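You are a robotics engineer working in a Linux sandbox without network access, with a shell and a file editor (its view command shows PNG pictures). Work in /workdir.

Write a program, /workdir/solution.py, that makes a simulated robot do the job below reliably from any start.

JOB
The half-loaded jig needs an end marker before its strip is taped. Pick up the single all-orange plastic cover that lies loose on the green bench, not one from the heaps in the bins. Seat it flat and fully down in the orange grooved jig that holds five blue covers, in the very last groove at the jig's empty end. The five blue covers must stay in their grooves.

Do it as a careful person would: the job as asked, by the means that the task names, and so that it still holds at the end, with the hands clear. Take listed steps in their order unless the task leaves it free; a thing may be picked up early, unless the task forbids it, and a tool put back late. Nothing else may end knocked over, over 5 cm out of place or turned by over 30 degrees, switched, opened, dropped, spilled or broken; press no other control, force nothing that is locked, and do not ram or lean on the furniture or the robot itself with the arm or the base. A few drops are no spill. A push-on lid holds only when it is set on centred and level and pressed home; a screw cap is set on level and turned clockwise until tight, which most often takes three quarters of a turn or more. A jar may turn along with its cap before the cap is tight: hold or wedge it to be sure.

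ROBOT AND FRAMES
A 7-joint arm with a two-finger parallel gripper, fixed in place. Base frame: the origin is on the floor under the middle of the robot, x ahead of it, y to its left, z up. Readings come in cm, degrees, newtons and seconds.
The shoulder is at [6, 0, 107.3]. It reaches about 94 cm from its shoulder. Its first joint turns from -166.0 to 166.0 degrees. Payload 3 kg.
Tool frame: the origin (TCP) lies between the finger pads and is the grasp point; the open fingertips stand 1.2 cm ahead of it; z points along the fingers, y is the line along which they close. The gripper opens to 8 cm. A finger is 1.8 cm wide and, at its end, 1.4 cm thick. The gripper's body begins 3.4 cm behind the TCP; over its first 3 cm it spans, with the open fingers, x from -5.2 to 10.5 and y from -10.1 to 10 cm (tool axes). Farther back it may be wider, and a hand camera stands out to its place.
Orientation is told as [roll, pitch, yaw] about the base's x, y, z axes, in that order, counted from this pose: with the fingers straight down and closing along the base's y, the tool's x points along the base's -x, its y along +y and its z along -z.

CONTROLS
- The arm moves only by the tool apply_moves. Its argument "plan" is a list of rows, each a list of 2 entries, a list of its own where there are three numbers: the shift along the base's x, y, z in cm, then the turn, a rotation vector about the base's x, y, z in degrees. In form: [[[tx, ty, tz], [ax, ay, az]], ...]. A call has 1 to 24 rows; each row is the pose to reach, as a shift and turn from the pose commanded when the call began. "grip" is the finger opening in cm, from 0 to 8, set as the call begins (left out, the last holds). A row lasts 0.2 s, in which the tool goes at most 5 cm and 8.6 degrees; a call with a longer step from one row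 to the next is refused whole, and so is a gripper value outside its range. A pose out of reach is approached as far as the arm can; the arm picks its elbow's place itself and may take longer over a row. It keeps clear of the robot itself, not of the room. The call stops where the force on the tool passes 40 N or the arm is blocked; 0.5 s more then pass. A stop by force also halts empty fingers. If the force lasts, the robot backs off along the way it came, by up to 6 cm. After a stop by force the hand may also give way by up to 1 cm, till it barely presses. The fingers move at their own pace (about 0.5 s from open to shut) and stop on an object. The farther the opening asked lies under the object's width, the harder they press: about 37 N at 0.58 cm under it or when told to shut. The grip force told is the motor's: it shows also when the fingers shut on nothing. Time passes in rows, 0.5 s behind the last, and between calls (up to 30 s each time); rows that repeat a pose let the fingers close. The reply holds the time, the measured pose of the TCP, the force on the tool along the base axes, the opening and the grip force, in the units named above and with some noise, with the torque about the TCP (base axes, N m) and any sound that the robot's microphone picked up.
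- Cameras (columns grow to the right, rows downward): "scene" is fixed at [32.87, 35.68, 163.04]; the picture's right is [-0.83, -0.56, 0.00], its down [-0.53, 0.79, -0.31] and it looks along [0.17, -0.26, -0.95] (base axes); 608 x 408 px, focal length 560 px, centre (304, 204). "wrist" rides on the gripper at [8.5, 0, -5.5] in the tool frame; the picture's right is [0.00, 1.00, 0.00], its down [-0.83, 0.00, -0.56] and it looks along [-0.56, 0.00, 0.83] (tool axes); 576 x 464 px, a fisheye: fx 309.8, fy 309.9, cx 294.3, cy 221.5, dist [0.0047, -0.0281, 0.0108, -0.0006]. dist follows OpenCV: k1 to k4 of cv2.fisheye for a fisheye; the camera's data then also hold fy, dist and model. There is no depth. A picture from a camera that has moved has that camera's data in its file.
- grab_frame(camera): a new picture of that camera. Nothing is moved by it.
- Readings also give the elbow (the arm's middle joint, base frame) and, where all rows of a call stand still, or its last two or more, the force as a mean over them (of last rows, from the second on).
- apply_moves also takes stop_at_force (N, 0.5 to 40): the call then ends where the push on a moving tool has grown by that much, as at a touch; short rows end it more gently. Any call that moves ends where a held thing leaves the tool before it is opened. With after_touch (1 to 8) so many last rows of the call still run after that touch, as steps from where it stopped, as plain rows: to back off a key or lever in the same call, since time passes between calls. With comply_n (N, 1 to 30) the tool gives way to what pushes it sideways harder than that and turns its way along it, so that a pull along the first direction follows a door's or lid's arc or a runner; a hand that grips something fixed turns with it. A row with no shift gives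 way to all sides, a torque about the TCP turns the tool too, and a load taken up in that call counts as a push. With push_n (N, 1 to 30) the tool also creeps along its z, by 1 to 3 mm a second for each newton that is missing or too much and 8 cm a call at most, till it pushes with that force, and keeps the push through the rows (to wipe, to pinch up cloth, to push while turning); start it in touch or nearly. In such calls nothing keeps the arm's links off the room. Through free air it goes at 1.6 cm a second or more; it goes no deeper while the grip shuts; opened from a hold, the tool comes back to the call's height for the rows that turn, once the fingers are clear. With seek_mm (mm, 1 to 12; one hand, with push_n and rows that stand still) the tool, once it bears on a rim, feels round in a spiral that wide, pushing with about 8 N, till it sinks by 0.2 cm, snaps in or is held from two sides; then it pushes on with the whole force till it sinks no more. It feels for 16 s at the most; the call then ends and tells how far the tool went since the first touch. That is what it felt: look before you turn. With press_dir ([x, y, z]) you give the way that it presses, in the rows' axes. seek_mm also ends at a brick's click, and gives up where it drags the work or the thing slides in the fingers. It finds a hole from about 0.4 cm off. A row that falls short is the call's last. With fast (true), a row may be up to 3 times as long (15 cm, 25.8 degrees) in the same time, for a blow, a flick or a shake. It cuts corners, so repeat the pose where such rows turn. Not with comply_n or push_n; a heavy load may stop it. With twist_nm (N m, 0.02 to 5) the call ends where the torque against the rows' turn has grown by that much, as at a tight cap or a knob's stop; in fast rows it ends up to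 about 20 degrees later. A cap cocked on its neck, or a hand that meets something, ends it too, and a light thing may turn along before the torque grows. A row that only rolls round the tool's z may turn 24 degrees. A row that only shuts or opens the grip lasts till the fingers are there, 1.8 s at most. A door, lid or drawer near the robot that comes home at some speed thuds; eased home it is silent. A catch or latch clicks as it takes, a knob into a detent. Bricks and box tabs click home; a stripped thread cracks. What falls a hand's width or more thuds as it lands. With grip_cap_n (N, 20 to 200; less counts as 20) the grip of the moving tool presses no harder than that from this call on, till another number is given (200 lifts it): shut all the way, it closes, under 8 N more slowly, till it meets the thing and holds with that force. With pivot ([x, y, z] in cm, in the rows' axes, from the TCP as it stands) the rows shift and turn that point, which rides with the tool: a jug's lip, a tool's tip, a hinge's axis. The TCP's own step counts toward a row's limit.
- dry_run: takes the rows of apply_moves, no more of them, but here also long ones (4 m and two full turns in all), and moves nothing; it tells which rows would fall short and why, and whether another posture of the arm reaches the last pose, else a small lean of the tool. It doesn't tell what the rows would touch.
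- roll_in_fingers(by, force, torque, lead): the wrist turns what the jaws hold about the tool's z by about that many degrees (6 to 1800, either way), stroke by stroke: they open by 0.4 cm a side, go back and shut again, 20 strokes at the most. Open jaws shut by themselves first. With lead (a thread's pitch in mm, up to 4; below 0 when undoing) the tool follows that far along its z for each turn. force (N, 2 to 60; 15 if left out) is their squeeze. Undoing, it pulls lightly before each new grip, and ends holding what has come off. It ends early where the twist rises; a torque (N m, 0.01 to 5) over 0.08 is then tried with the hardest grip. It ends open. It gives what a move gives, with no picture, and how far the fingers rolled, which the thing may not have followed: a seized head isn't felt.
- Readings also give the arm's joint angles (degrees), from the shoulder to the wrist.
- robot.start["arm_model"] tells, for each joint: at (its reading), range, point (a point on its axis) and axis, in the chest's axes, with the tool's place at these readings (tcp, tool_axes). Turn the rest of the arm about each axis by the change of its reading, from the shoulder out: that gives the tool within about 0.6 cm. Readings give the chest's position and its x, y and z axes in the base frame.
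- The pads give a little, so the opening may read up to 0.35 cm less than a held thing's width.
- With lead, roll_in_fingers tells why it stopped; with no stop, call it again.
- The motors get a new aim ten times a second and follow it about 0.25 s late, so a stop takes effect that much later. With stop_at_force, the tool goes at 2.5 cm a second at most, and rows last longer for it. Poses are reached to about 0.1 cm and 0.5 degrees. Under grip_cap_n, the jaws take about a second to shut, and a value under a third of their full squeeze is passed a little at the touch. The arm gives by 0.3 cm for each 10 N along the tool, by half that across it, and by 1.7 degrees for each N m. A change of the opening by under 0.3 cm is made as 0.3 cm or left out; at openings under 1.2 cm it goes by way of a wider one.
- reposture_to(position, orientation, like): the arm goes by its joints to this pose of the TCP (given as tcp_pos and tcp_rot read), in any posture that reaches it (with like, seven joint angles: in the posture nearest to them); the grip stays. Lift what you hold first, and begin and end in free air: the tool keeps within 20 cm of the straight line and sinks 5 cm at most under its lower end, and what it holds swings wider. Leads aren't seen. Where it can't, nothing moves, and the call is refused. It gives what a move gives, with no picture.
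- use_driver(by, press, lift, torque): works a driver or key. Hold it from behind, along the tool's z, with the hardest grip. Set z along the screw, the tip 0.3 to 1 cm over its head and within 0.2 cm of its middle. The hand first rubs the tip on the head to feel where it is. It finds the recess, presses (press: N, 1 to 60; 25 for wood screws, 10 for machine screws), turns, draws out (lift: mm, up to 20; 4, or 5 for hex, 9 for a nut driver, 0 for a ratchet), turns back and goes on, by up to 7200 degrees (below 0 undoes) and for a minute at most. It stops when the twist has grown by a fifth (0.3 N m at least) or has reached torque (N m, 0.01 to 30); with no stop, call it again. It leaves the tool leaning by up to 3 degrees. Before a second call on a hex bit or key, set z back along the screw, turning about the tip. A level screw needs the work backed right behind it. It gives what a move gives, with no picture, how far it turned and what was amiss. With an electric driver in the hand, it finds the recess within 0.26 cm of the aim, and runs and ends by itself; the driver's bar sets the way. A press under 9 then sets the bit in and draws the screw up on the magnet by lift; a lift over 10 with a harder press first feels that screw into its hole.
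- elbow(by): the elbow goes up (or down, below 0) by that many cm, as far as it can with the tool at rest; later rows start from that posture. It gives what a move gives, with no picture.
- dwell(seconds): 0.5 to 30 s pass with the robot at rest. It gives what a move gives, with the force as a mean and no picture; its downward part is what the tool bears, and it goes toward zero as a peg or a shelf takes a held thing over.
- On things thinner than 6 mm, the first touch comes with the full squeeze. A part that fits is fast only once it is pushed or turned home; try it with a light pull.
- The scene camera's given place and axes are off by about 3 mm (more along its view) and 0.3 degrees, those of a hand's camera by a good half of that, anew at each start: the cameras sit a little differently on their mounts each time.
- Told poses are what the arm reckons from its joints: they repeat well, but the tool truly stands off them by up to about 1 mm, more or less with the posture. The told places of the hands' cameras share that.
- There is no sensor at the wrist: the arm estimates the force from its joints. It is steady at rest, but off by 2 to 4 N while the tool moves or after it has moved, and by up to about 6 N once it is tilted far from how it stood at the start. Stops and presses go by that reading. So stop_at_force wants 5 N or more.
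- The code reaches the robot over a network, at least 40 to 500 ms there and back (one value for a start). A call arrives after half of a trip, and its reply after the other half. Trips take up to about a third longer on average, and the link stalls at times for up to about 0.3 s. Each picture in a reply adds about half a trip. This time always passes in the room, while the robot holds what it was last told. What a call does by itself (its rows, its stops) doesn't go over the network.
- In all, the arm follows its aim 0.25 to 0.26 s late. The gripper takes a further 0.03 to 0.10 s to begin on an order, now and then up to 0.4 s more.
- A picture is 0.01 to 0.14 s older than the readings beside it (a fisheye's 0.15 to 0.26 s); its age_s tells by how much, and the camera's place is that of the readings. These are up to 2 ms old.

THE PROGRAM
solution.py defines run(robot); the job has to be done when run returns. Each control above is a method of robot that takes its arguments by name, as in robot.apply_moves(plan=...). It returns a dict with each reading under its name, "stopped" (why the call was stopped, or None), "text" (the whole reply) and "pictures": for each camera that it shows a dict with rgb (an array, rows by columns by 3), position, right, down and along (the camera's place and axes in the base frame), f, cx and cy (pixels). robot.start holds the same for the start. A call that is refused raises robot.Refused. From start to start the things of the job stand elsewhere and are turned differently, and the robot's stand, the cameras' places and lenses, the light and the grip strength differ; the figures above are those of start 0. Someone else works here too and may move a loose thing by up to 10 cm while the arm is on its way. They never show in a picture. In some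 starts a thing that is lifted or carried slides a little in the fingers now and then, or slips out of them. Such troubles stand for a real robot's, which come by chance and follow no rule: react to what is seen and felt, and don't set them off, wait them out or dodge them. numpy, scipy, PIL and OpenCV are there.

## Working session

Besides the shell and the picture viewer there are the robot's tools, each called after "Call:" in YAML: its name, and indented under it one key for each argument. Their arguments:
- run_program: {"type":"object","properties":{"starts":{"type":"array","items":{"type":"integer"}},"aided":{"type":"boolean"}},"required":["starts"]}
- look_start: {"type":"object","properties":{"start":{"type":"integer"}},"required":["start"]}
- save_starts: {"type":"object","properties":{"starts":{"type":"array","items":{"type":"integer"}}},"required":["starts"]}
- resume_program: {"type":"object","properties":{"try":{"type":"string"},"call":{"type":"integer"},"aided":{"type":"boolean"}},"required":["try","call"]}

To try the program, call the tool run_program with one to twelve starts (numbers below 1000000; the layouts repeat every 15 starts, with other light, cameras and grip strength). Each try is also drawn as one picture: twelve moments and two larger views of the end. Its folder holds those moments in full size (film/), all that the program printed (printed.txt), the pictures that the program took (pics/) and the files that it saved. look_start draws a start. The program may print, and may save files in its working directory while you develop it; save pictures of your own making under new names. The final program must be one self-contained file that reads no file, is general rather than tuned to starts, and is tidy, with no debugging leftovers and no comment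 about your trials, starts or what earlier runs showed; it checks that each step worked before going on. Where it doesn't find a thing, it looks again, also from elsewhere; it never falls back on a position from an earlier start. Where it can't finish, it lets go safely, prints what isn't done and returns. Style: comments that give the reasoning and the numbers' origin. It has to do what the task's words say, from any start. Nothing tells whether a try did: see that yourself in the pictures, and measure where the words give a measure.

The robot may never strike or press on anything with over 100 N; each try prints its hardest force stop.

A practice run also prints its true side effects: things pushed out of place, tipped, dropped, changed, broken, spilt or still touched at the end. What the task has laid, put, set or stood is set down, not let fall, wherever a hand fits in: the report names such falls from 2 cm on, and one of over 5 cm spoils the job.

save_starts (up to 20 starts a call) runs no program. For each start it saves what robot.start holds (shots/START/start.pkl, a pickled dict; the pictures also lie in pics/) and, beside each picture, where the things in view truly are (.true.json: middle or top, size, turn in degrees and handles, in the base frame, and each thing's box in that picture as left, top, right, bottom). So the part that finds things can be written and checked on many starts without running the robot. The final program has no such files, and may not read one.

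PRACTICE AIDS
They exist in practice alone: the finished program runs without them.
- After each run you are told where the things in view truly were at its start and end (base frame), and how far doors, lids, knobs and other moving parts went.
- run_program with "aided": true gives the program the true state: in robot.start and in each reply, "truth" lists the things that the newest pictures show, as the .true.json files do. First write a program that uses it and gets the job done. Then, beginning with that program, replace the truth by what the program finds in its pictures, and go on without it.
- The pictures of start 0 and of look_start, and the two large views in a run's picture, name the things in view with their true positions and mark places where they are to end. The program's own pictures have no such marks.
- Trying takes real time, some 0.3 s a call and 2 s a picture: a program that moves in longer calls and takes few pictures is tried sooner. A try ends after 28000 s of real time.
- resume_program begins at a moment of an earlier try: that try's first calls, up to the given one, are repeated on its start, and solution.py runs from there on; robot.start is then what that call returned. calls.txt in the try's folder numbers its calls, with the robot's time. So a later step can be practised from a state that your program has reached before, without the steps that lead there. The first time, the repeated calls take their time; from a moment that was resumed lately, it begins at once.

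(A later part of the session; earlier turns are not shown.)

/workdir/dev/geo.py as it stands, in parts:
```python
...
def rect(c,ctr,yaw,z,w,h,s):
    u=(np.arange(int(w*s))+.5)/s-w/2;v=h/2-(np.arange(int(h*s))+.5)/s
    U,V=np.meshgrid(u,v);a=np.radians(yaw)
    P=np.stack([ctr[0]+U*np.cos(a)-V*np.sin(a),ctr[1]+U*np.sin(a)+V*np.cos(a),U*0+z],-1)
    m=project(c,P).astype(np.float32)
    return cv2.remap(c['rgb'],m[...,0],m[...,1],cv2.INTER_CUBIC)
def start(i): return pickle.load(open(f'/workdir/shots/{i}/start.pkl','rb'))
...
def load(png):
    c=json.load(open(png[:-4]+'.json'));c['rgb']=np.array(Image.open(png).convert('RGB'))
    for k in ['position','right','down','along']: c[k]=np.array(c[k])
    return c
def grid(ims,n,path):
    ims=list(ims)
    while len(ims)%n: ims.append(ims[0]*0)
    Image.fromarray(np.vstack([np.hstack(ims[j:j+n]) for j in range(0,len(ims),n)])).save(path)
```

View /workdir/dev/o.png

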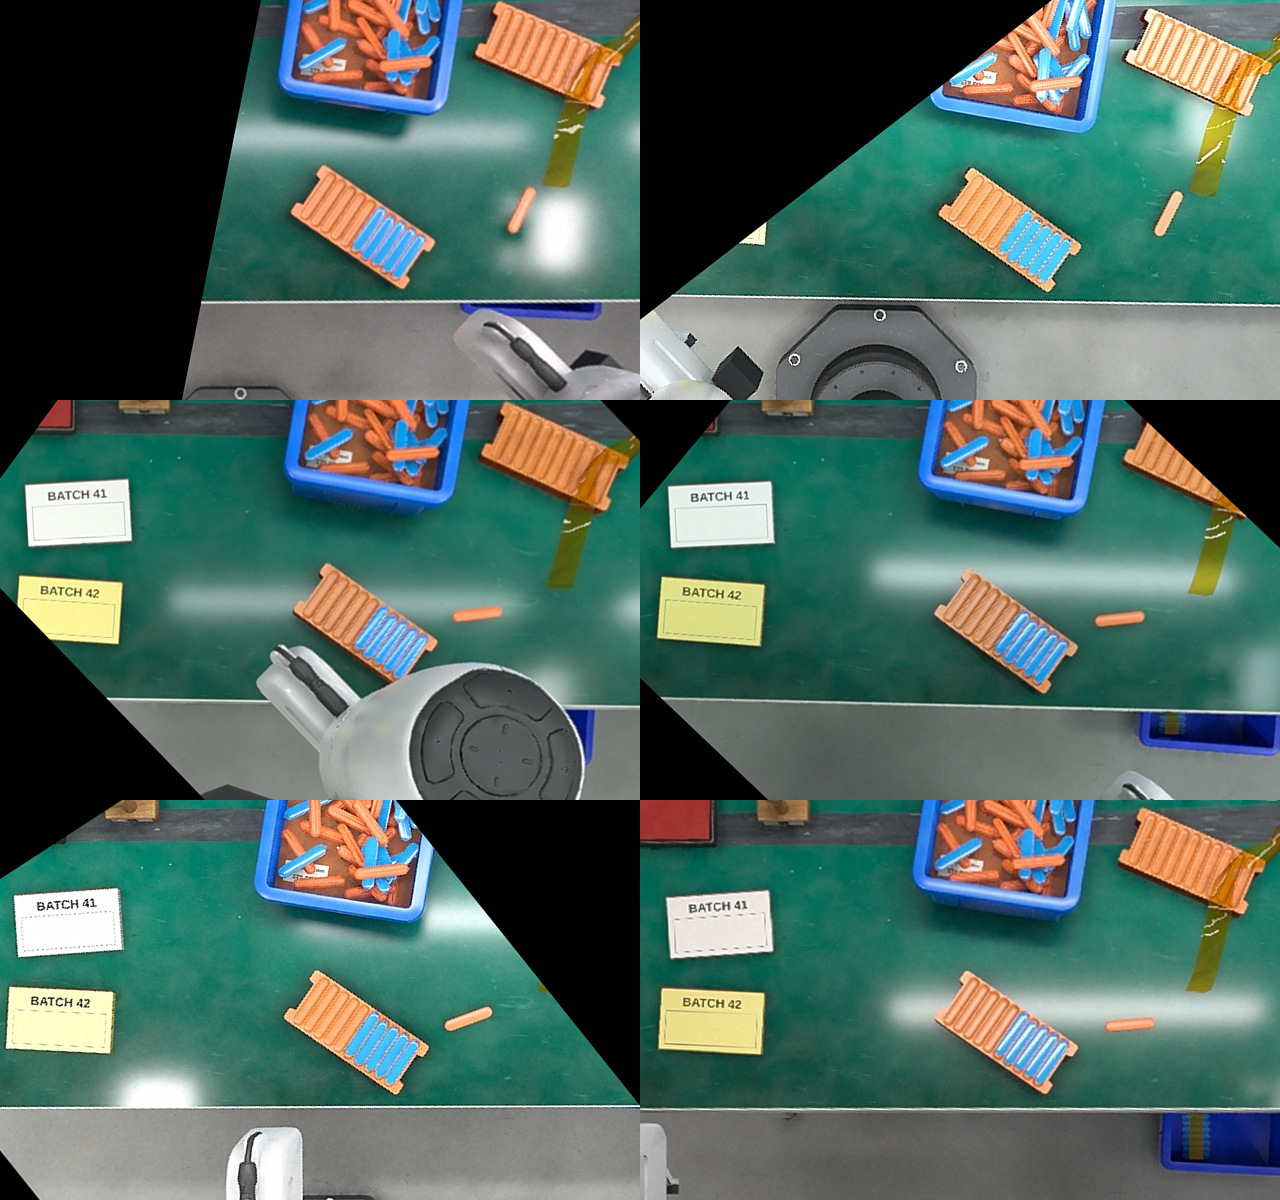

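```bash
cd /workdir; cat > dev/base.py <<'E'
import numpy as np, cv2, pickle
from scipy.spatial.transform import Rotation as Rot
class Arm:
    def __init__(s,robot):
        s.r=robot; s.last=robot.start
        s.pos=np.array(robot.start['tcp_pos'],float); s.rot=Rot.from_euler('xyz',robot.start['tcp_rot'],degrees=True)
    def go(s,pos,yaw=None,pitch=0,step=4.5,hold=0,**kw):
        pos=np.array(pos,float)
        R=s.rot if yaw is None else Rot.from_euler('xyz',[0,pitch,yaw],degrees=True)
        d=pos-s.pos; a=(R*s.rot.inv()).as_rotvec(degrees=True)
        n=int(max(1,np.ceil(np.linalg.norm(d)/step),np.ceil(np.linalg.norm(a)/8)))
        rows=[[list(d*(i+1)/n),list(a*(i+1)/n)] for i in range(n)]
        rows+=[rows[-1]]*hold
        s.last=s.r.apply_moves(plan=rows,**kw)
        s.pos=pos;s.rot=R
        print('go',np.round(pos,2),yaw,'->',s.last['tcp_pos'],s.last['tcp_rot'],s.last['contact_force'],s.last['width'],s.last['gripper_force'],s.last['stopped'],list(s.last.get('pictures',{}).keys()))
        return s.last
    def shot(s,name,cam='wrist'):
        r=s.r.grab_frame(camera=cam)
        pickle.dump(r,open(name+'.pkl','wb'))
        return r
def find(r,name):
    return [t for t in r['truth'] if t['name'].startswith(name)]
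E
cat dev/base.py > solution.py; cat >> solution.py <<'E'
def run(robot):
    print(robot.start['truth'])
    A=Arm(robot)
    c=find(robot.start,'filmless')[0]; g=find(robot.start,'tenth')[0]
    cp=np.array(c['centre']); yaw=c['yaw']
    r=A.go([cp[0],cp[1],95],yaw); print(r['text']); print(r.keys())
    r=A.shot('c95'); print(r['text']); print(r.keys())
    for z in [88,82,79]:
        A.go([cp[0],cp[1],z],yaw,hold=1); A.shot(f'c{z}')
    A.go([cp[0],cp[1],79],yaw,hold=3,grip=2.5); A.shot(f'c79n')
    A.go([cp[0],cp[1],79],yaw,hold=3,grip=0); A.shot(f'c79s')
    A.go([cp[0],cp[1],92],yaw,grip=8)
    gp=np.array(g['top']);yaw=g['yaw']
    A.go([gp[0],gp[1],92],yaw,hold=1);A.shot('g92')
    for z in [86,82,80]:
        A.go([gp[0],gp[1],z],yaw,hold=1); A.shot(f'g{z}')
    A.shot('gs','scene')
    d=np.array([np.cos(np.radians(yaw)),np.sin(np.radians(yaw))])
    A.go([*(gp[:2]+5*d),86],yaw,hold=1);A.shot('gf')
    A.go([gp[0],gp[1],95],yaw)
E
```

```text
(no output)
```

Call:
run_program:
  starts: [0]
  aided: true

```text
start 0: the program ran to its end; ended at 19 s after 25 calls; force stops 0; side effects: none; picture: runs/002_start0/film.png
truly, at the start (base frame, cm): filmless cover middle [64.4, 15.5, 76.2], turned 19.0 degrees; tenth groove of jig 2 top [47.5, 34.7, 77.3], turned 10.0 degrees; plastic cover middle [50.0, 21.6, 77.6], turned 10.0 degrees; plastic cover middle [49.8, 23.1, 77.6], turned 10.0 degrees; plastic cover middle [49.5, 24.5, 77.6], turned 10.0 degrees; plastic cover middle [49.0, 25.9, 77.6], turned 10.0 degrees; plastic cover middle [49.1, 27.5, 77.6], turned 10.0 degrees; grooved jig number 2 middle [48.7, 28.1, 76.8], turned 10.0 degrees; plastic cover middle [61.7, 38.1, 82.2], turned 142.0 degrees; plastic cover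 middle [64.0, 38.4, 84.2], turned -37.0 degrees; plastic cover middle [62.1, 39.0, 82.6], turned 92.0 degrees; plastic cover middle [64.5, 37.1, 81.9], turned -141.0 degrees; plastic cover middle [63.9, 39.3, 83.2], turned -111.0 degrees; plastic cover middle [66.1, 37.6, 82.9], turned -173.0 degrees; plastic cover middle [63.8, 40.0, 83.7], turned -140.0 degrees; plastic cover middle [65.8, 38.6, 82.5], turned 156.0 degrees
truly, at the end (base frame, cm): filmless cover middle [64.4, 15.5, 76.2], turned 19.0 degrees; tenth groove of jig 2 top [47.5, 34.7, 77.3], turned 10.0 degrees; plastic cover middle [58.3, 43.0, 81.9], turned 139.0 degrees; plastic cover middle [49.1, 27.5, 77.6], turned 10.0 degrees; grooved jig number 2 middle [48.7, 28.1, 76.8], turned 10.0 degrees; plastic cover middle [49.0, 25.9, 77.6], turned 10.0 degrees; plastic cover middle [62.1, 39.0, 82.6], turned 92.0 degrees; plastic cover middle [64.0, 38.4, 84.2], turned -37.0 degrees; plastic cover middle [58.6, 46.0, 82.4], turned -14.0 degrees; plastic cover middle [49.5, 24.5, 77.6], turned 10.0 degrees; plastic cover middle [63.8, 40.0, 83.7], turned -140.0 degrees; plastic cover middle [63.9, 39.3, 83.2], turned -111.0 degrees; plastic cover middle [49.8, 23.1, 77.6], turned 10.0 degrees; plastic cover middle [63.3, 41.1, 82.4], turned 103.0 degrees; plastic cover middle [59.1, 47.3, 81.9], turned 79.0 degrees; plastic cover middle [50.0, 21.6, 77.6], turned 10.0 degrees
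1.3, 0.5], 'yaw': -111.0, 'tilt': 6, 'foot_top_z': [82.7, 83.8]}, {'name': 'plastic cover', 'centre': [66.1, 37.6, 82.9], 'size': [6.2, 1.3, 0.5], 'yaw': -173.0, 'tilt': 6, 'foot_top_z': [82.6, 83.3]}, {'name': 'plastic cover', 'centre': [63.8, 40.0, 83.7], 'size': [6.2, 1.3, 0.5], 'yaw': -140.0, 'tilt': 6, 'foot_top_z': [83.1, 84.3]}, {'name': 'plastic cover', 'centre': [65.8, 38.6, 82.5], 'size': [6.2, 1.3, 0.5], 'yaw': 156.0, 'tilt': 5, 'foot_top_z': [81.9, 83.0]}]
go [64.4 15.5 95. ] 19.0 -> [64.36, 15.53, 94.99] [0.1, 0.0, 18.9] [-1.9, 0.1, 0.0] 8.0 0.1 None []
clock: 1.8
tcp_pos: [64.36, 15.53, 94.99]
tcp_rot: [0.1, 0.0, 18.9]
contact_force: [-1.9, 0.1, 0.0]
moment: [-0.11, -0.37, -0.07]
width: 8.0
gripper_force: 0.1
joint angles: [13.3, 17.5, 1.6, 113.9, -0.5, 48.6, -3.7]
elbow: [22.9, 4.2, 134.9]
joints allow a turn about the tool's z of: [130.0, -240.0]
chest position: [-0.0, -0.01, 107.32]
chest axes: [[1.0, 0.0, 0.0], [0.0, 1.0, 0.0], [0.0, 0.0, 1.0]]
dict_keys(['stopped', 'text', 'clock', 'tcp_pos', 'tcp_rot', 'contact_force', 'moment', 'width', 'gripper_force', 'joint angles', 'elbow', "joints allow a turn about the tool's z of", 'chest position', 'chest axes', 'truth', 'pictures'])
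taken
dict_keys(['stopped', 'text', 'taken', 'truth', 'pictures'])
go [64.4 15.5 88. ] 19.0 -> [64.39, 15.55, 88.01] [0.1, -0.2, 18.8] [0.3, -0.1, -1.2] 8.0 0.0 None []
go [64.4 15.5 82. ] 19.0 -> [64.38, 15.54, 82.03] [0.1, -0.2, 18.8] [0.7, -0.8, -0.9] 8.0 0.1 None []
go [64.4 15.5 79. ] 19.0 -> [64.38, 15.51, 79.0] [0.1, -0.2, 18.8] [-0.7, 1.3, 0.1] 8.0 0.1 None []
go [64.4 15.5 79. ] 19.0 -> [64.38, 15.51, 79.0] [0.1, -0.2, 18.8] [-0.7, 1.4, 0.2] 2.46 0.1 None []
go [64.4 15.5 79. ] 19.0 -> [64.38, 15.51, 79.0] [0.1, -0.2, 18.8] [-0.6, 1.3, 0.4] 0.0 28.3 None []
go [64.4 15.5 92. ] 19.0 -> [64.4, 15.54, 91.99] [0.0, 0.0, 18.8] [-0.3, 1.7, -0.3] 7.96 0.0 None []
go [47.5 34.7 92. ] 10.0 -> [47.47, 34.76, 92.04] [0.0, 0.0, 10.0] [-0.3, 0.8, -0.5] 7.96 0.0 None []
go [47.5 34.7 86. ] 10.0 -> [47.48, 34.71, 86.0] [0.0, 0.0, 10.1] [-0.8, 0.2, -1.1] 7.96 0.1 None []
go [47.5 34.7 82. ] 10.0 -> [47.54, 34.7, 82.03] [0.0, 0.1, 10.0] [-0.1, 0.0, 0.9] 7.96 0.1 None []
go [47.5 34.7 80. ] 10.0 -> [47.48, 34.7, 79.97] [0.0, 0.0, 10.0] [-0.1, 0.9, -0.9] 7.96 0.0 None []
go [52.42 35.57 86.  ] 10.0 -> [52.37, 35.54, 86.02] [0.0, 0.1, 10.0] [0.1, 1.0, -0.2] 7.96 0.1 None []
go [47.5 34.7 95. ] 10.0 -> [47.48, 34.67, 95.04] [0.1, -0.1, 10.0] [-0.2, 0.8, -0.9] 7.96 0.0 None []
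```

```bash
cd /workdir; ls runs/002_start0 runs/002_start0/pics; cat runs/002_start0/calls.txt | head -8; cat > dev/r2.py <<'E'
from geo import *
import sys
d=sys.argv[1]
ims=[pickle.load(open(f'{d}/{n}.pkl','rb'))['pictures']['wrist']['rgb'] for n in sys.argv[2:]]
grid(ims,2,'/workdir/dev/o.png')
E
python3 dev/r2.py runs/002_start0 c95 c88 c82 c79 c79n c79s; cp dev/o.png dev/o1.png;  python3 dev/r2.py runs/002_start0 g92 g86 g82 g80 gf
```

```text
runs/002_start0:
c79.pkl
c79n.pkl
c79s.pkl
c82.pkl
c88.pkl
c95.pkl
calls.txt
film
film.png
g80.pkl
g82.pkl
g86.pkl
g92.pkl
gf.pkl
gs.pkl
pics
printed.txt
solution.py

runs/002_start0/pics:
000_scene.json
000_scene.png
000_wrist.json
000_wrist.png
002_wrist.json
002_wrist.png
004_wrist.json
004_wrist.png
006_wrist.json
006_wrist.png
009_wrist.json
009_wrist.png
011_wrist.json
011_wrist.png
013_wrist.json
013_wrist.png
017_wrist.json
017_wrist.png
019_wrist.json
019_wrist.png
021_wrist.json
021_wrist.png
023_wrist.json
023_wrist.png
024_scene.json
024_scene.png
026_wrist.json
026_wrist.png
1 1.8 s apply_moves
2 1.9 s grab_frame
3 3.2 s apply_moves
4 3.3 s grab_frame
5 4.5 s apply_moves
6 4.6 s grab_frame
7 5.7 s apply_moves
8 5.8 s grab_frame
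```

View /workdir/dev/o1.png

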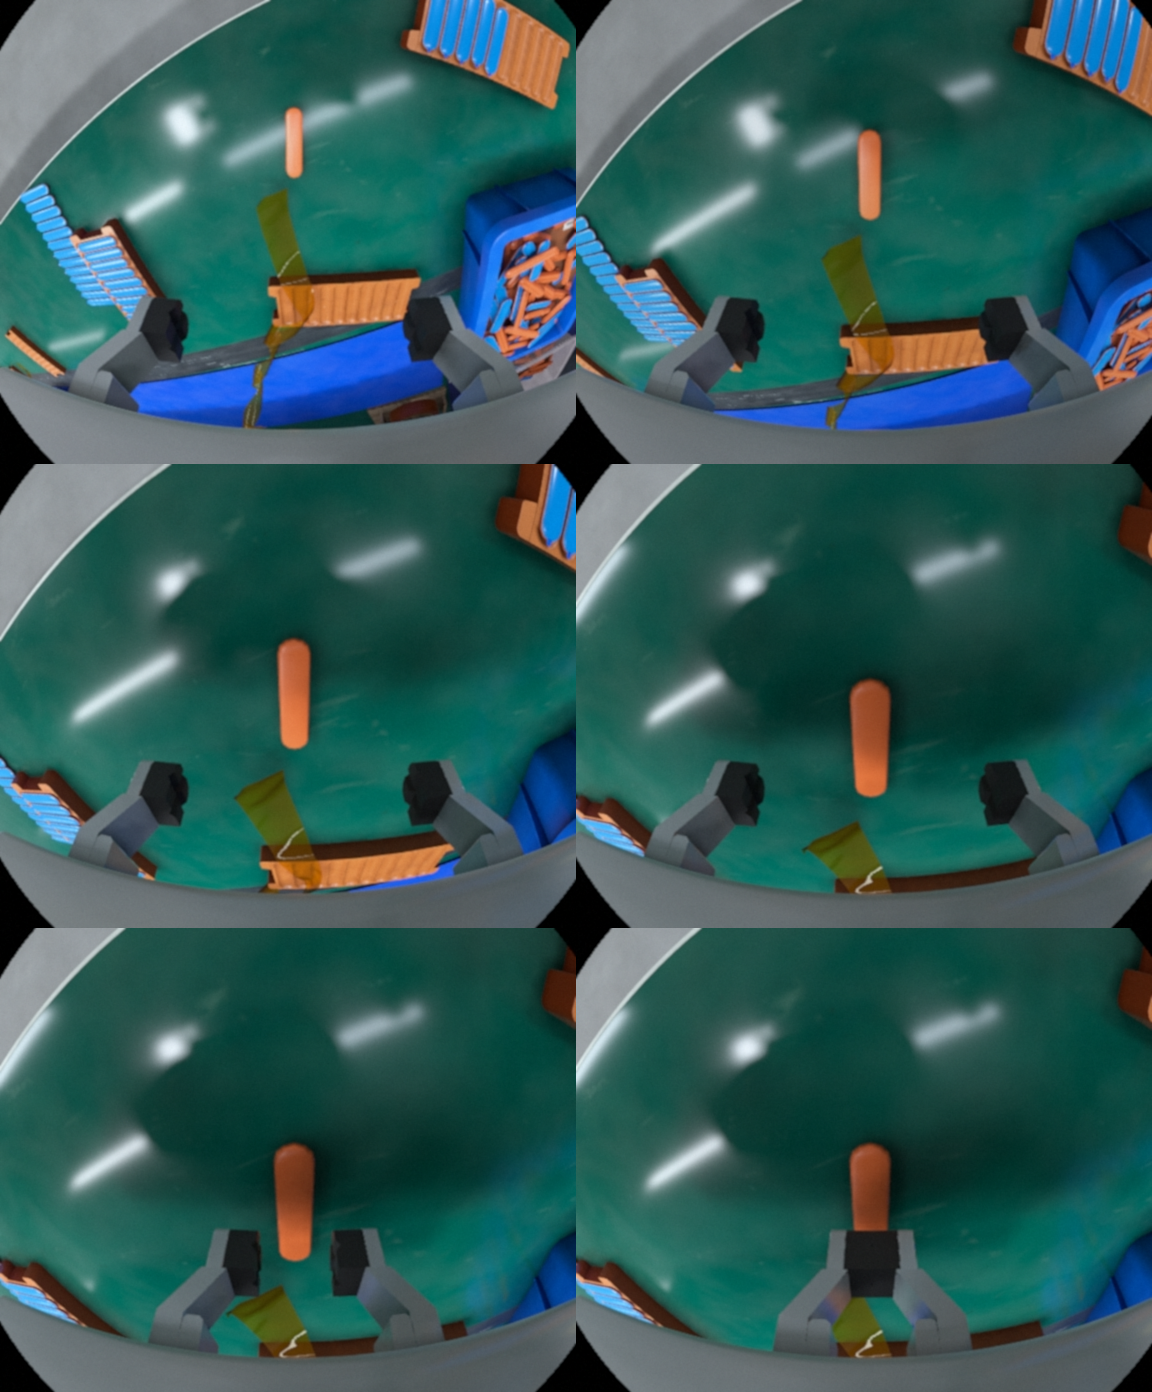

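View /workdir/dev/o.png

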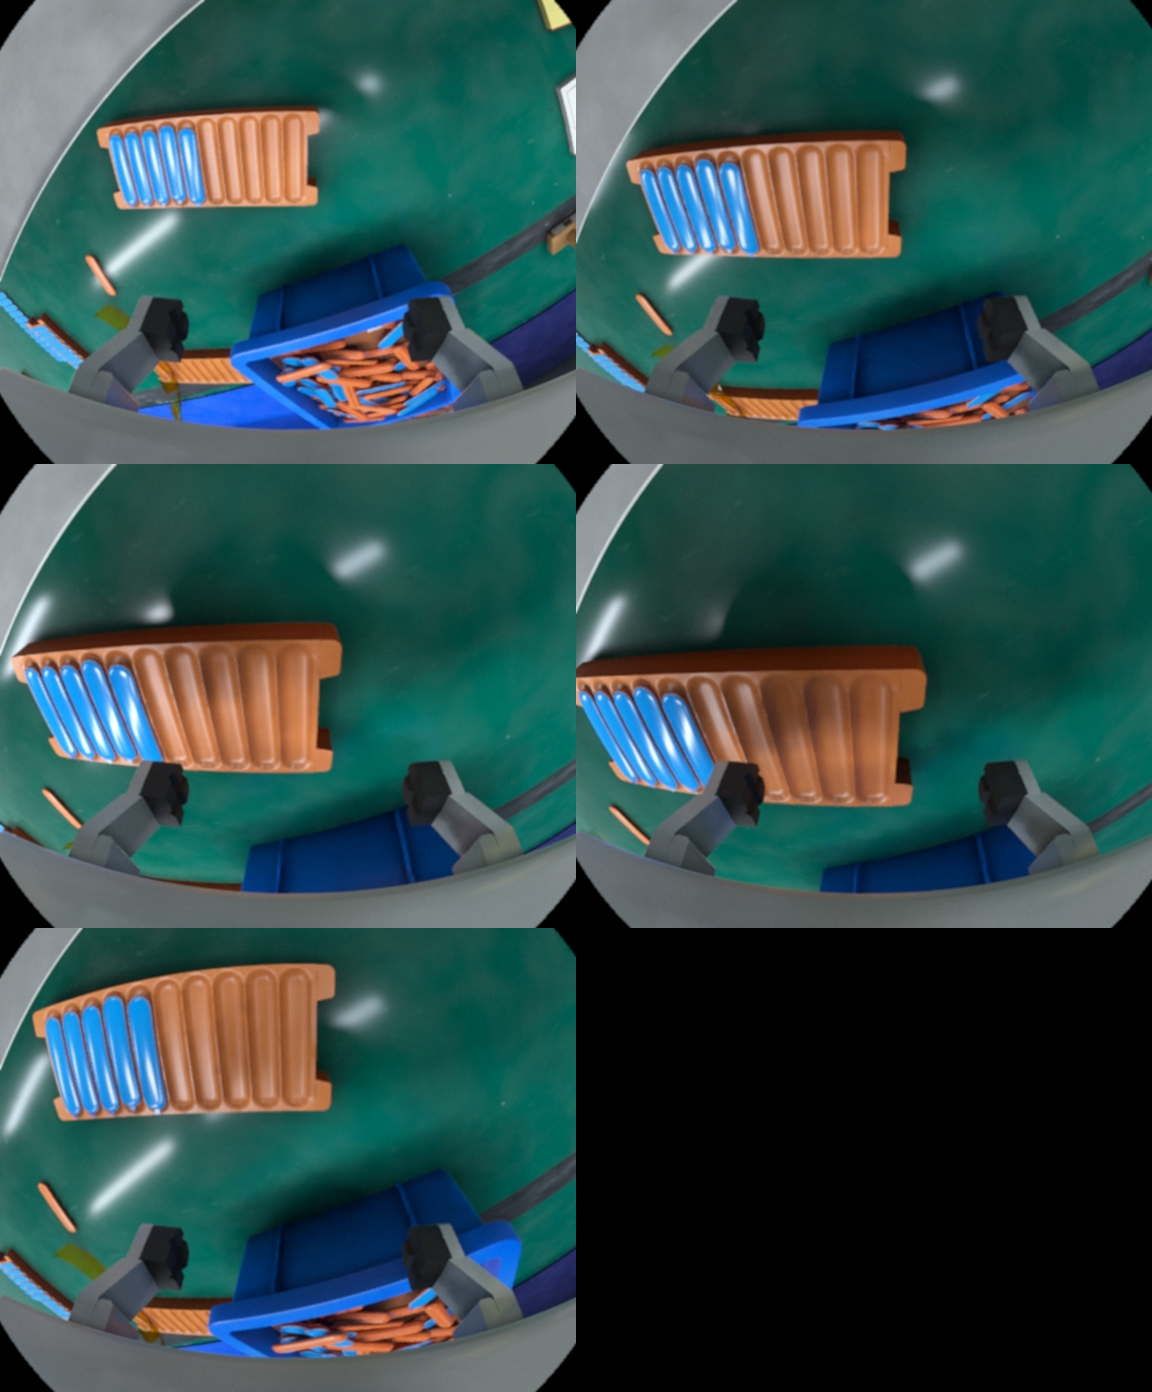

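```bash
cd /workdir/dev; cat > r3.py <<'E'
from geo import *
d='../runs/002_start0'
ims=[]
for n in ['g92','g86','gf','g82']:
    c=pickle.load(open(f'{d}/{n}.pkl','rb'))['pictures']['wrist']
    im=rect(c,[48.7,28.13],100.5,77.6,20,9,50)
    for k in range(-9,10): cv2.line(im,(500+50*k,0),(500+50*k,15),(255,255,255),1)
    for k in range(-4,5): cv2.line(im,(0,225+50*k),(15,225+50*k),(255,255,255),1)
    ims.append(im)
grid(ims,1,'o.png')
E
python3 r3.py
```

```text
(no output)
```

View /workdir/dev/o.png

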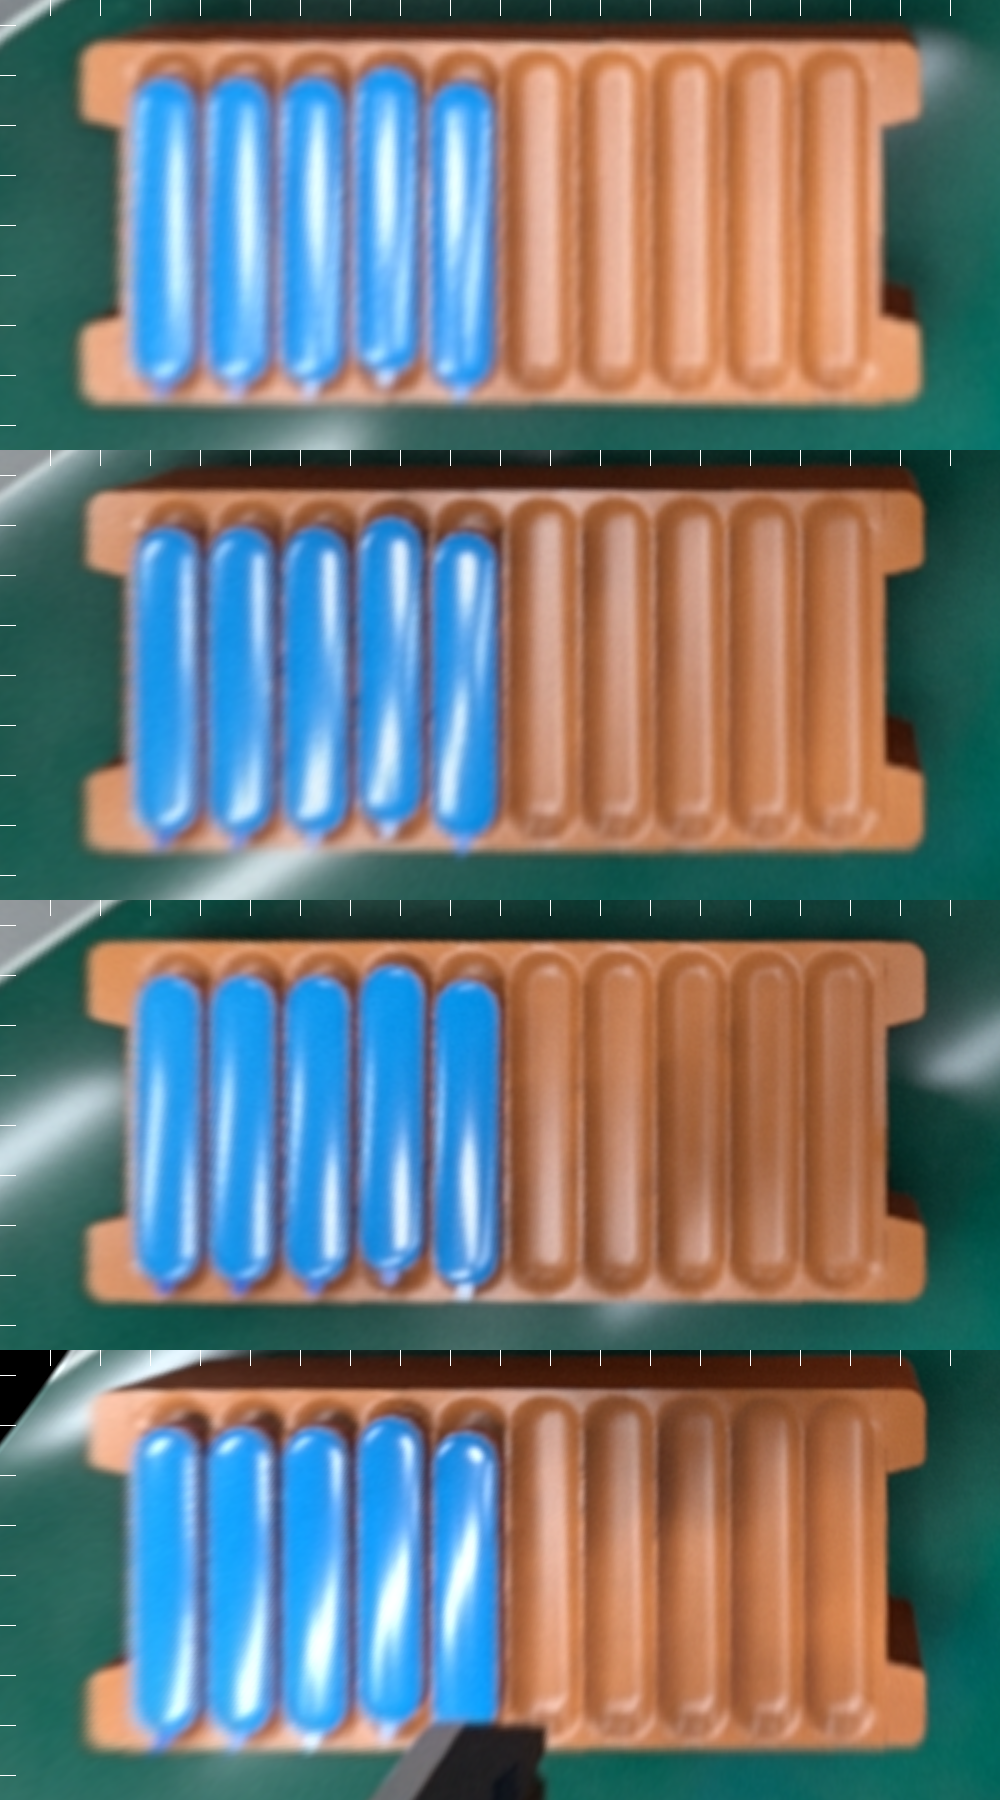

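```bash
cd /workdir; cat >> dev/base.py <<'E'
def touch(A,depth,step=0.04,f=5,**kw):
    n=int(round(depth/step))
    rows=[[[0,0,-step*(i+1)],[0,0,0]] for i in range(n)]
    r=A.r.apply_moves(plan=rows,stop_at_force=f,**kw)
    print('touch',r['tcp_pos'],r['tcp_rot'],r['contact_force'],r['moment'],r['width'],r['stopped'])
    return r
def still(A,n=2,**kw):
    r=A.r.apply_moves(plan=[[[0,0,0],[0,0,0]]]*n,**kw)
    print('still',r['tcp_pos'],r['tcp_rot'],r['contact_force'],r['moment'],r['width'],r['gripper_force'],r['stopped'])
    return r
def rel(A,d,n=1,hold=0,**kw):
    rows=[[list(np.array(d,float)*(i+1)/n),[0,0,0]] for i in range(n)];rows+=[rows[-1]]*hold
    r=A.r.apply_moves(plan=rows,**kw)
    print('rel',d,r['tcp_pos'],r['tcp_rot'],r['contact_force'],r['width'],r['gripper_force'],r['stopped'])
    A.pos=np.array(r['tcp_pos'],float)
    return r
E
cat dev/base.py > solution.py; cat >> solution.py <<'E'
def run(robot):
    A=Arm(robot)
    c=find(robot.start,'filmless')[0]; g=find(robot.start,'tenth')[0]
    cp=np.array(c['centre']); yaw=c['yaw']
    A.go([cp[0],cp[1],88],yaw,grip=3)
    A.go([cp[0],cp[1],79],yaw)
    r=A.go([cp[0],cp[1],78.0],yaw,hold=1)
    r=touch(A,0.96); print(r['text'])
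    if not r['stopped']: r=touch(A,0.96)
    still(A,3)
    A.shot('t0')
    for k in range(3): rel(A,[0,0,0.06],hold=2)
    still(A,4,grip=0.7)
    print(find(A.shot('t1'),'filmless'))
    rel(A,[0,0,2],n=3,hold=1)
    print(find(A.shot('t2'),'filmless'))
    A.go([cp[0],cp[1],85],yaw)
    gp=np.array(g['top']);yaw=g['yaw']+.4
    A.go([gp[0],gp[1],85],yaw,hold=1);print(find(A.shot('t3'),'filmless'))
    A.go([gp[0],gp[1],79.5],yaw,hold=1);print(find(A.shot('t4'),'filmless'))
    r=touch(A,0.96)
    if not r['stopped']: r=touch(A,0.96)
    still(A,3)
    print(find(A.shot('t5'),'filmless'))
    rel(A,[0,0,0.1],hold=2)
    still(A,4,grip=2.0)
    print(find(A.shot('t6'),'filmless'))
    rel(A,[0,0,2],n=3,hold=1)
    print(find(A.shot('t7'),'filmless'))
    rel(A,[0,0,6],n=3,hold=1)
    print(find(A.shot('t8'),'filmless'))
E
```

```text
(no output)
```

Call:
run_program:
  starts: [0]
  aided: true

```text
start 0: the program ran to its end; ended at 34 s after 28 calls; force stops 0; side effects: none; picture: runs/003_start0/film.png
truly, at the start (base frame, cm): filmless cover middle [64.4, 15.5, 76.2], turned 19.0 degrees; tenth groove of jig 2 top [47.5, 34.7, 77.3], turned 10.0 degrees; plastic cover middle [50.0, 21.6, 77.6], turned 10.0 degrees; plastic cover middle [49.8, 23.1, 77.6], turned 10.0 degrees; plastic cover middle [49.5, 24.5, 77.6], turned 10.0 degrees; plastic cover middle [49.0, 25.9, 77.6], turned 10.0 degrees; plastic cover middle [49.1, 27.5, 77.6], turned 10.0 degrees; grooved jig number 2 middle [48.7, 28.1, 76.8], turned 10.0 degrees; plastic cover middle [61.7, 38.1, 82.2], turned 142.0 degrees; plastic cover middle [64.0, 38.4, 84.2], turned -37.0 degrees; plastic cover middle [62.1, 39.0, 82.6], turned 92.0 degrees; plastic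 cover middle [64.5, 37.1, 81.9], turned -141.0 degrees; plastic cover middle [63.9, 39.3, 83.2], turned -111.0 degrees; plastic cover middle [66.1, 37.6, 82.9], turned -173.0 degrees; plastic cover middle [63.8, 40.0, 83.7], turned -140.0 degrees; plastic cover middle [65.8, 38.6, 82.5], turned 156.0 degrees
truly, at the end (base frame, cm): filmless cover middle [45.5, 38.5, 76.2], turned 26.0 degrees; tenth groove of jig 2 top [47.5, 34.7, 77.3], turned 10.0 degrees; plastic cover middle [49.1, 27.5, 77.6], turned 11.0 degrees; grooved jig number 2 middle [48.7, 28.1, 76.8], turned 10.0 degrees; plastic cover middle [49.0, 25.9, 77.6], turned 10.0 degrees; plastic cover middle [49.5, 24.5, 77.6], turned 10.0 degrees; plastic cover middle [58.3, 43.0, 81.9], turned 139.0 degrees; plastic cover middle [49.8, 23.1, 77.6], turned 10.0 degrees; plastic cover middle [61.7, 38.1, 82.2], turned 142.0 degrees; plastic cover middle [62.1, 39.0, 82.6], turned 92.0 degrees; plastic cover middle [50.0, 21.6, 77.6], turned 11.0 degrees; plastic cover middle [58.6, 46.0, 82.4], turned -14.0 degrees; plastic cover middle [64.0, 38.4, 84.2], turned -37.0 degrees; plastic cover middle [63.9, 39.3, 83.2], turned -111.0 degrees; plastic cover middle [63.8, 40.0, 83.7], turned -140.0 degrees; plastic cover middle [63.3, 41.1, 82.4], turned 103.0 degrees
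77.35] [0.1, 0.0, 19.0] [-0.8, 1.2, -0.4] 3.0 0.1 None
rel [0, 0, 0.06] [64.4, 15.51, 77.44] [0.1, 0.0, 19.0] [-1.2, 1.2, -0.9] 3.0 0.1 None
still [64.4, 15.51, 77.43] [0.1, 0.0, 19.0] [-1.3, 1.3, -0.9] [-0.24, -0.27, -0.15] 1.21 29.3 None
[{'name': 'filmless cover', 'centre': [64.4, 15.5, 76.3], 'size': [6.2, 1.3, 0.5], 'yaw': 19.0, 'tilt': 7, 'foot_top_z': [76.0, 76.7]}]
rel [0, 0, 2] [64.38, 15.53, 79.36] [0.1, 0.0, 19.0] [-0.4, 1.0, -2.8] 1.21 28.8 None
[{'name': 'filmless cover', 'centre': [64.4, 15.5, 78.3], 'size': [6.2, 1.3, 0.5], 'yaw': 19.0, 'tilt': 7, 'foot_top_z': [77.9, 78.6]}]
go [64.4 15.5 85. ] 19.0 -> [64.39, 15.47, 85.0] [0.1, 0.1, 19.0] [0.0, 0.8, -0.4] 1.21 28.7 None []
go [47.5 34.7 85. ] 10.4 -> [47.52, 34.66, 85.05] [-0.1, 0.2, 10.3] [-1.3, 2.1, -0.8] 0.59 0.1 stopped in row 7: the held thing left the tool; the commanded pose is now the measured one []
[{'name': 'filmless cover', 'centre': [45.5, 38.5, 76.2], 'size': [6.2, 1.3, 0.5], 'yaw': 26.0, 'tilt': 180, 'foot_top_z': [76.0, 76.5]}]
go [47.5 34.7 79.5] 10.4 -> [47.53, 34.64, 79.51] [0.0, 0.2, 10.4] [-0.7, 1.6, -0.3] 0.59 0.1 None []
[{'name': 'filmless cover', 'centre': [45.5, 38.5, 76.2], 'size': [6.2, 1.3, 0.5], 'yaw': 26.0, 'tilt': 180, 'foot_top_z': [76.0, 76.5]}]
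touch [47.52, 34.64, 78.84] [0.0, 0.2, 10.4] [0.1, 0.5, 1.1] [-0.08, -0.27, 0.03] 0.59 stopped in row 20: the force on the tool changed by as much as was asked; the commanded pose now lies on the row's line, as far along as the tool got
still [47.53, 34.64, 78.84] [0.0, 0.2, 10.4] [0.1, 0.5, 1.3] [-0.07, -0.3, 0.04] 0.59 0.0 None
[{'name': 'filmless cover', 'centre': [45.5, 38.5, 76.2], 'size': [6.2, 1.3, 0.5], 'yaw': 26.0, 'tilt': 180, 'foot_top_z': [76.0, 76.5]}]
rel [0, 0, 0.1] [47.53, 34.63, 78.94] [0.0, 0.2, 10.4] [-0.2, 0.3, 0.7] 0.59 0.0 None
still [47.53, 34.63, 78.94] [0.0, 0.2, 10.4] [-0.5, 0.1, 0.7] [-0.07, -0.23, -0.08] 1.99 0.0 None
[{'name': 'filmless cover', 'centre': [45.5, 38.5, 76.2], 'size': [6.2, 1.3, 0.5], 'yaw': 26.0, 'tilt': 180, 'foot_top_z': [76.0, 76.5]}]
rel [0, 0, 2] [47.53, 34.63, 80.91] [0.0, 0.2, 10.3] [0.5, 0.5, -0.2] 1.99 0.1 None
[{'name': 'filmless cover', 'centre': [45.5, 38.5, 76.2], 'size': [6.2, 1.3, 0.5], 'yaw': 26.0, 'tilt': 180, 'foot_top_z': [76.0, 76.5]}]
rel [0, 0, 6] [47.5, 34.64, 86.9] [0.0, 0.2, 10.4] [0.3, 1.6, -0.7] 1.99 0.1 None
[{'name': 'filmless cover', 'centre': [45.5, 38.5, 76.2], 'size': [6.2, 1.3, 0.5], 'yaw': 26.0, 'tilt': 180, 'foot_top_z': [76.0, 76.5]}]
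```

```bash
cd /workdir; cut -c1-260 runs/003_start0/printed.txt | head -32; python3 dev/r2.py runs/003_start0 t0 t1 t2 t3 t4 t8
```

```text
go [64.4 15.5 88. ] 19.0 -> [64.39, 15.52, 87.96] [0.1, 0.5, 19.1] [-1.7, 0.3, 0.0] 3.0 0.1 None []
go [64.4 15.5 79. ] 19.0 -> [64.42, 15.5, 79.09] [0.1, 0.0, 19.0] [0.4, 0.3, -0.8] 3.0 0.0 None []
go [64.4 15.5 78. ] 19.0 -> [64.39, 15.52, 78.03] [0.1, 0.0, 19.0] [0.9, -0.1, -0.1] 3.0 0.1 None []
touch [64.4, 15.51, 77.24] [0.1, 0.0, 19.0] [-1.3, 0.1, 1.1] [-0.11, -0.32, 0.07] 3.0 stopped in row 24: the force on the tool changed by as much as was asked; the commanded pose now lies on the row's line, as far along as the tool got
clock: 9.1
tcp_pos: [64.4, 15.51, 77.24]
tcp_rot: [0.1, 0.0, 19.0]
contact_force: [-1.3, 0.1, 1.1]
moment: [-0.11, -0.32, 0.07]
width: 3.0
gripper_force: 0.0
joint angles: [13.2, 37.3, 1.6, 113.5, -1.9, 29.2, -2.9]
elbow: [30.99, 6.1, 127.4]
joints allow a turn about the tool's z of: [160.0, -240.0]
chest position: [-0.0, -0.01, 107.32]
chest axes: [[1.0, 0.0, 0.0], [0.0, 1.0, 0.0], [0.0, 0.0, 1.0]]
stopped in row 24: the force on the tool changed by as much as was asked; the commanded pose now lies on the row's line, as far along as the tool got
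still [64.41, 15.51, 77.24] [0.1, 0.0, 19.0] [-1.4, -0.1, 1.0] [-0.11, -0.34, 0.07] 3.0 0.1 None
rel [0, 0, 0.06] [64.41, 15.51, 77.24] [0.1, 0.0, 19.0] [-1.3, -0.1, 0.8] 3.0 0.2 None
rel [0, 0, 0.06] [64.37, 15.52, 77.35] [0.1, 0.0, 19.0] [-0.8, 1.2, -0.4] 3.0 0.1 None
rel [0, 0, 0.06] [64.4, 15.51, 77.44] [0.1, 0.0, 19.0] [-1.2, 1.2, -0.9] 3.0 0.1 None
still [64.4, 15.51, 77.43] [0.1, 0.0, 19.0] [-1.3, 1.3, -0.9] [-0.24, -0.27, -0.15] 1.21 29.3 None
[{'name': 'filmless cover', 'centre': [64.4, 15.5, 76.3], 'size': [6.2, 1.3, 0.5], 'yaw': 19.0, 'tilt': 7, 'foot_top_z': [76.0, 76.7]}]
rel [0, 0, 2] [64.38, 15.53, 79.36] [0.1, 0.0, 19.0] [-0.4, 1.0, -2.8] 1.21 28.8 None
[{'name': 'filmless cover', 'centre': [64.4, 15.5, 78.3], 'size': [6.2, 1.3, 0.5], 'yaw': 19.0, 'tilt': 7, 'foot_top_z': [77.9, 78.6]}]
go [64.4 15.5 85. ] 19.0 -> [64.39, 15.47, 85.0] [0.1, 0.1, 19.0] [0.0, 0.8, -0.4] 1.21 28.7 None []
go [47.5 34.7 85. ] 10.4 -> [47.52, 34.66, 85.05] [-0.1, 0.2, 10.3] [-1.3, 2.1, -0.8] 0.59 0.1 stopped in row 7: the held thing left the tool; the commanded pose is now the measured one []
[{'name': 'filmless cover', 'centre': [45.5, 38.5, 76.2], 'size': [6.2, 1.3, 0.5], 'yaw': 26.0, 'tilt': 180, 'foot_top_z': [76.0, 76.5]}]
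go [47.5 34.7 79.5] 10.4 -> [47.53, 34.64, 79.51] [0.0, 0.2, 10.4] [-0.7, 1.6, -0.3] 0.59 0.1 None []
[{'name': 'filmless cover', 'centre': [45.5, 38.5, 76.2], 'size': [6.2, 1.3, 0.5], 'yaw': 26.0, 'tilt': 180, 'foot_top_z': [76.0, 76.5]}]
touch [47.52, 34.64, 78.84] [0.0, 0.2, 10.4] [0.1, 0.5, 1.1] [-0.08, -0.27, 0.03] 0.59 stopped in row 20: the force on the tool changed by as much as was asked; the commanded pose now lies on the row's line, as far along as the tool got
still [47.53, 34.64, 78.84] [0.0, 0.2, 10.4] [0.1, 0.5, 1.3] [-0.07, -0.3, 0.04] 0.59 0.0 None
```

View /workdir/dev/o.png

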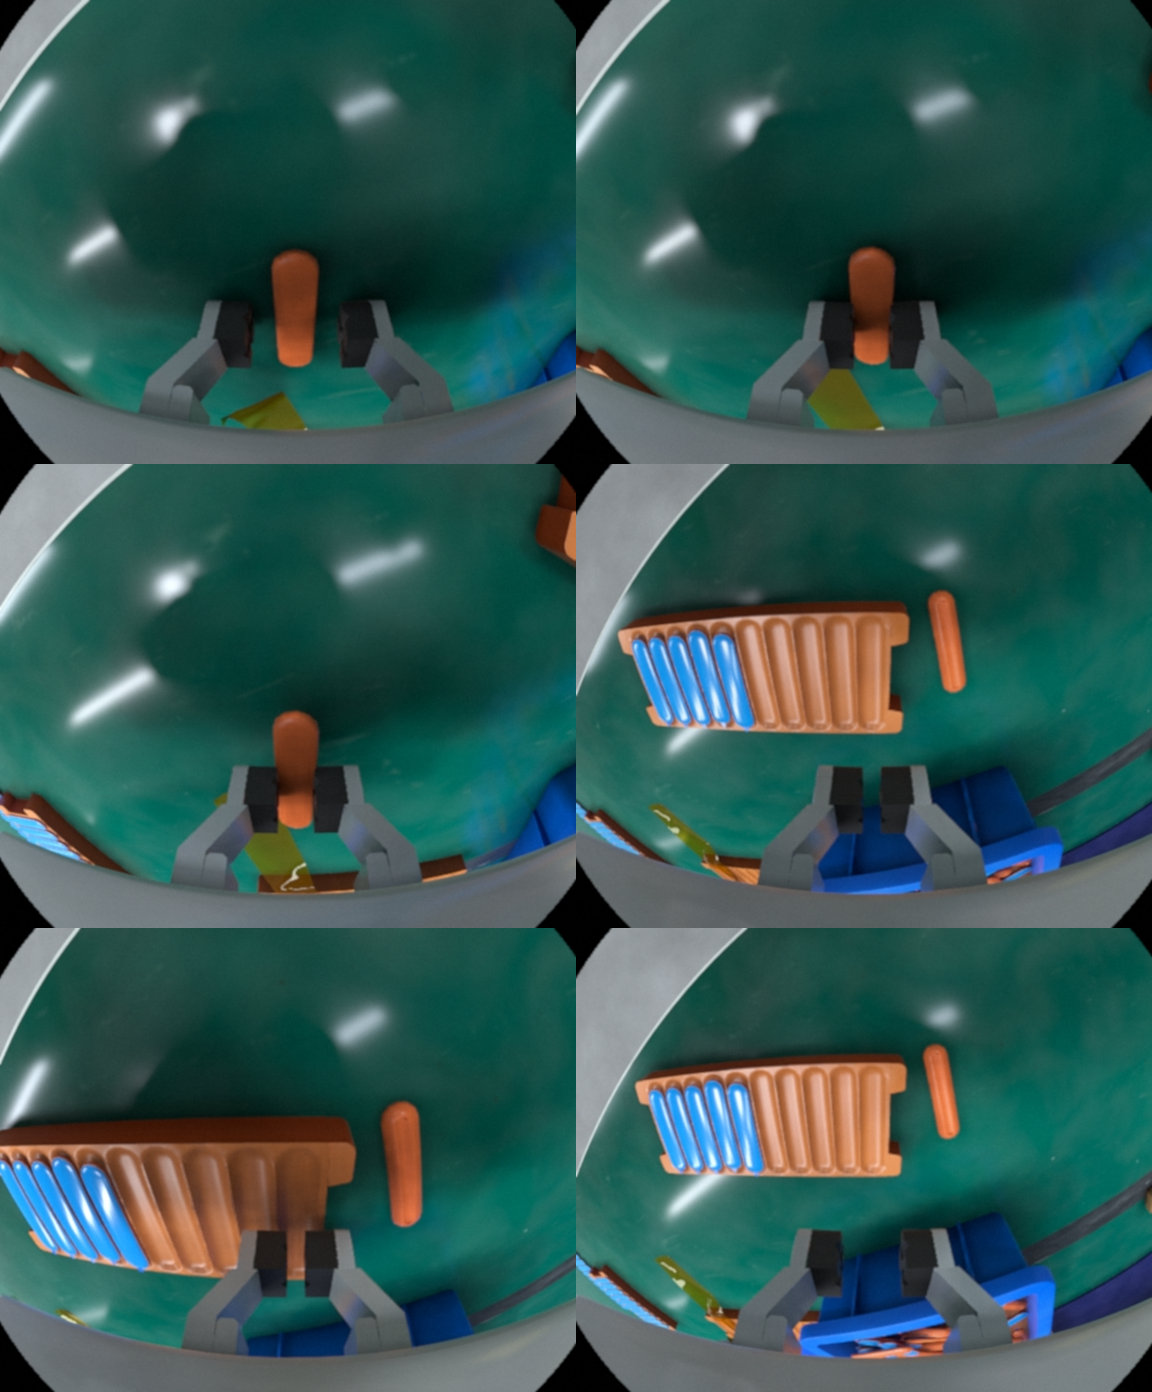

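```bash
cd /workdir/dev; cat > r4.py <<'E'
from geo import *
d='../runs/003_start0'
ims=[]
for n,(x,y) in [('t0',(295,310)),('t1',(295,310)),('t4',(402,235)),('t5',(410,245))]:
    c=pickle.load(open(f'{d}/{n}.pkl','rb'))['pictures']['wrist']
    ims.append(cv2.resize(c['rgb'][y-80:y+80,x-60:x+60],None,fx=3.3,fy=3.3,interpolation=cv2.INTER_CUBIC))
grid(ims,4,'o.png')
E
python3 r4.py; cat ../runs/003_start0/calls.txt | tr '\n' ';'
```

```text
1 1.8 s apply_moves;2 2.8 s apply_moves;3 3.8 s apply_moves;4 9.1 s apply_moves;5 10.3 s apply_moves;6 10.4 s grab_frame;7 11.7 s apply_moves;8 12.9 s apply_moves;9 14.1 s apply_moves;10 15.8 s apply_moves;11 15.9 s grab_frame;12 17.3 s apply_moves;13 17.4 s grab_frame;14 18.5 s apply_moves;15 20.5 s apply_moves;16 20.6 s grab_frame;17 21.9 s apply_moves;18 22.0 s grab_frame;19 26.7 s apply_moves;20 27.9 s apply_moves;21 28.0 s grab_frame;22 29.3 s apply_moves;23 30.9 s apply_moves;24 31.0 s grab_frame;25 32.5 s apply_moves;26 32.5 s grab_frame;27 34.0 s apply_moves;28 34.1 s grab_frame;
```

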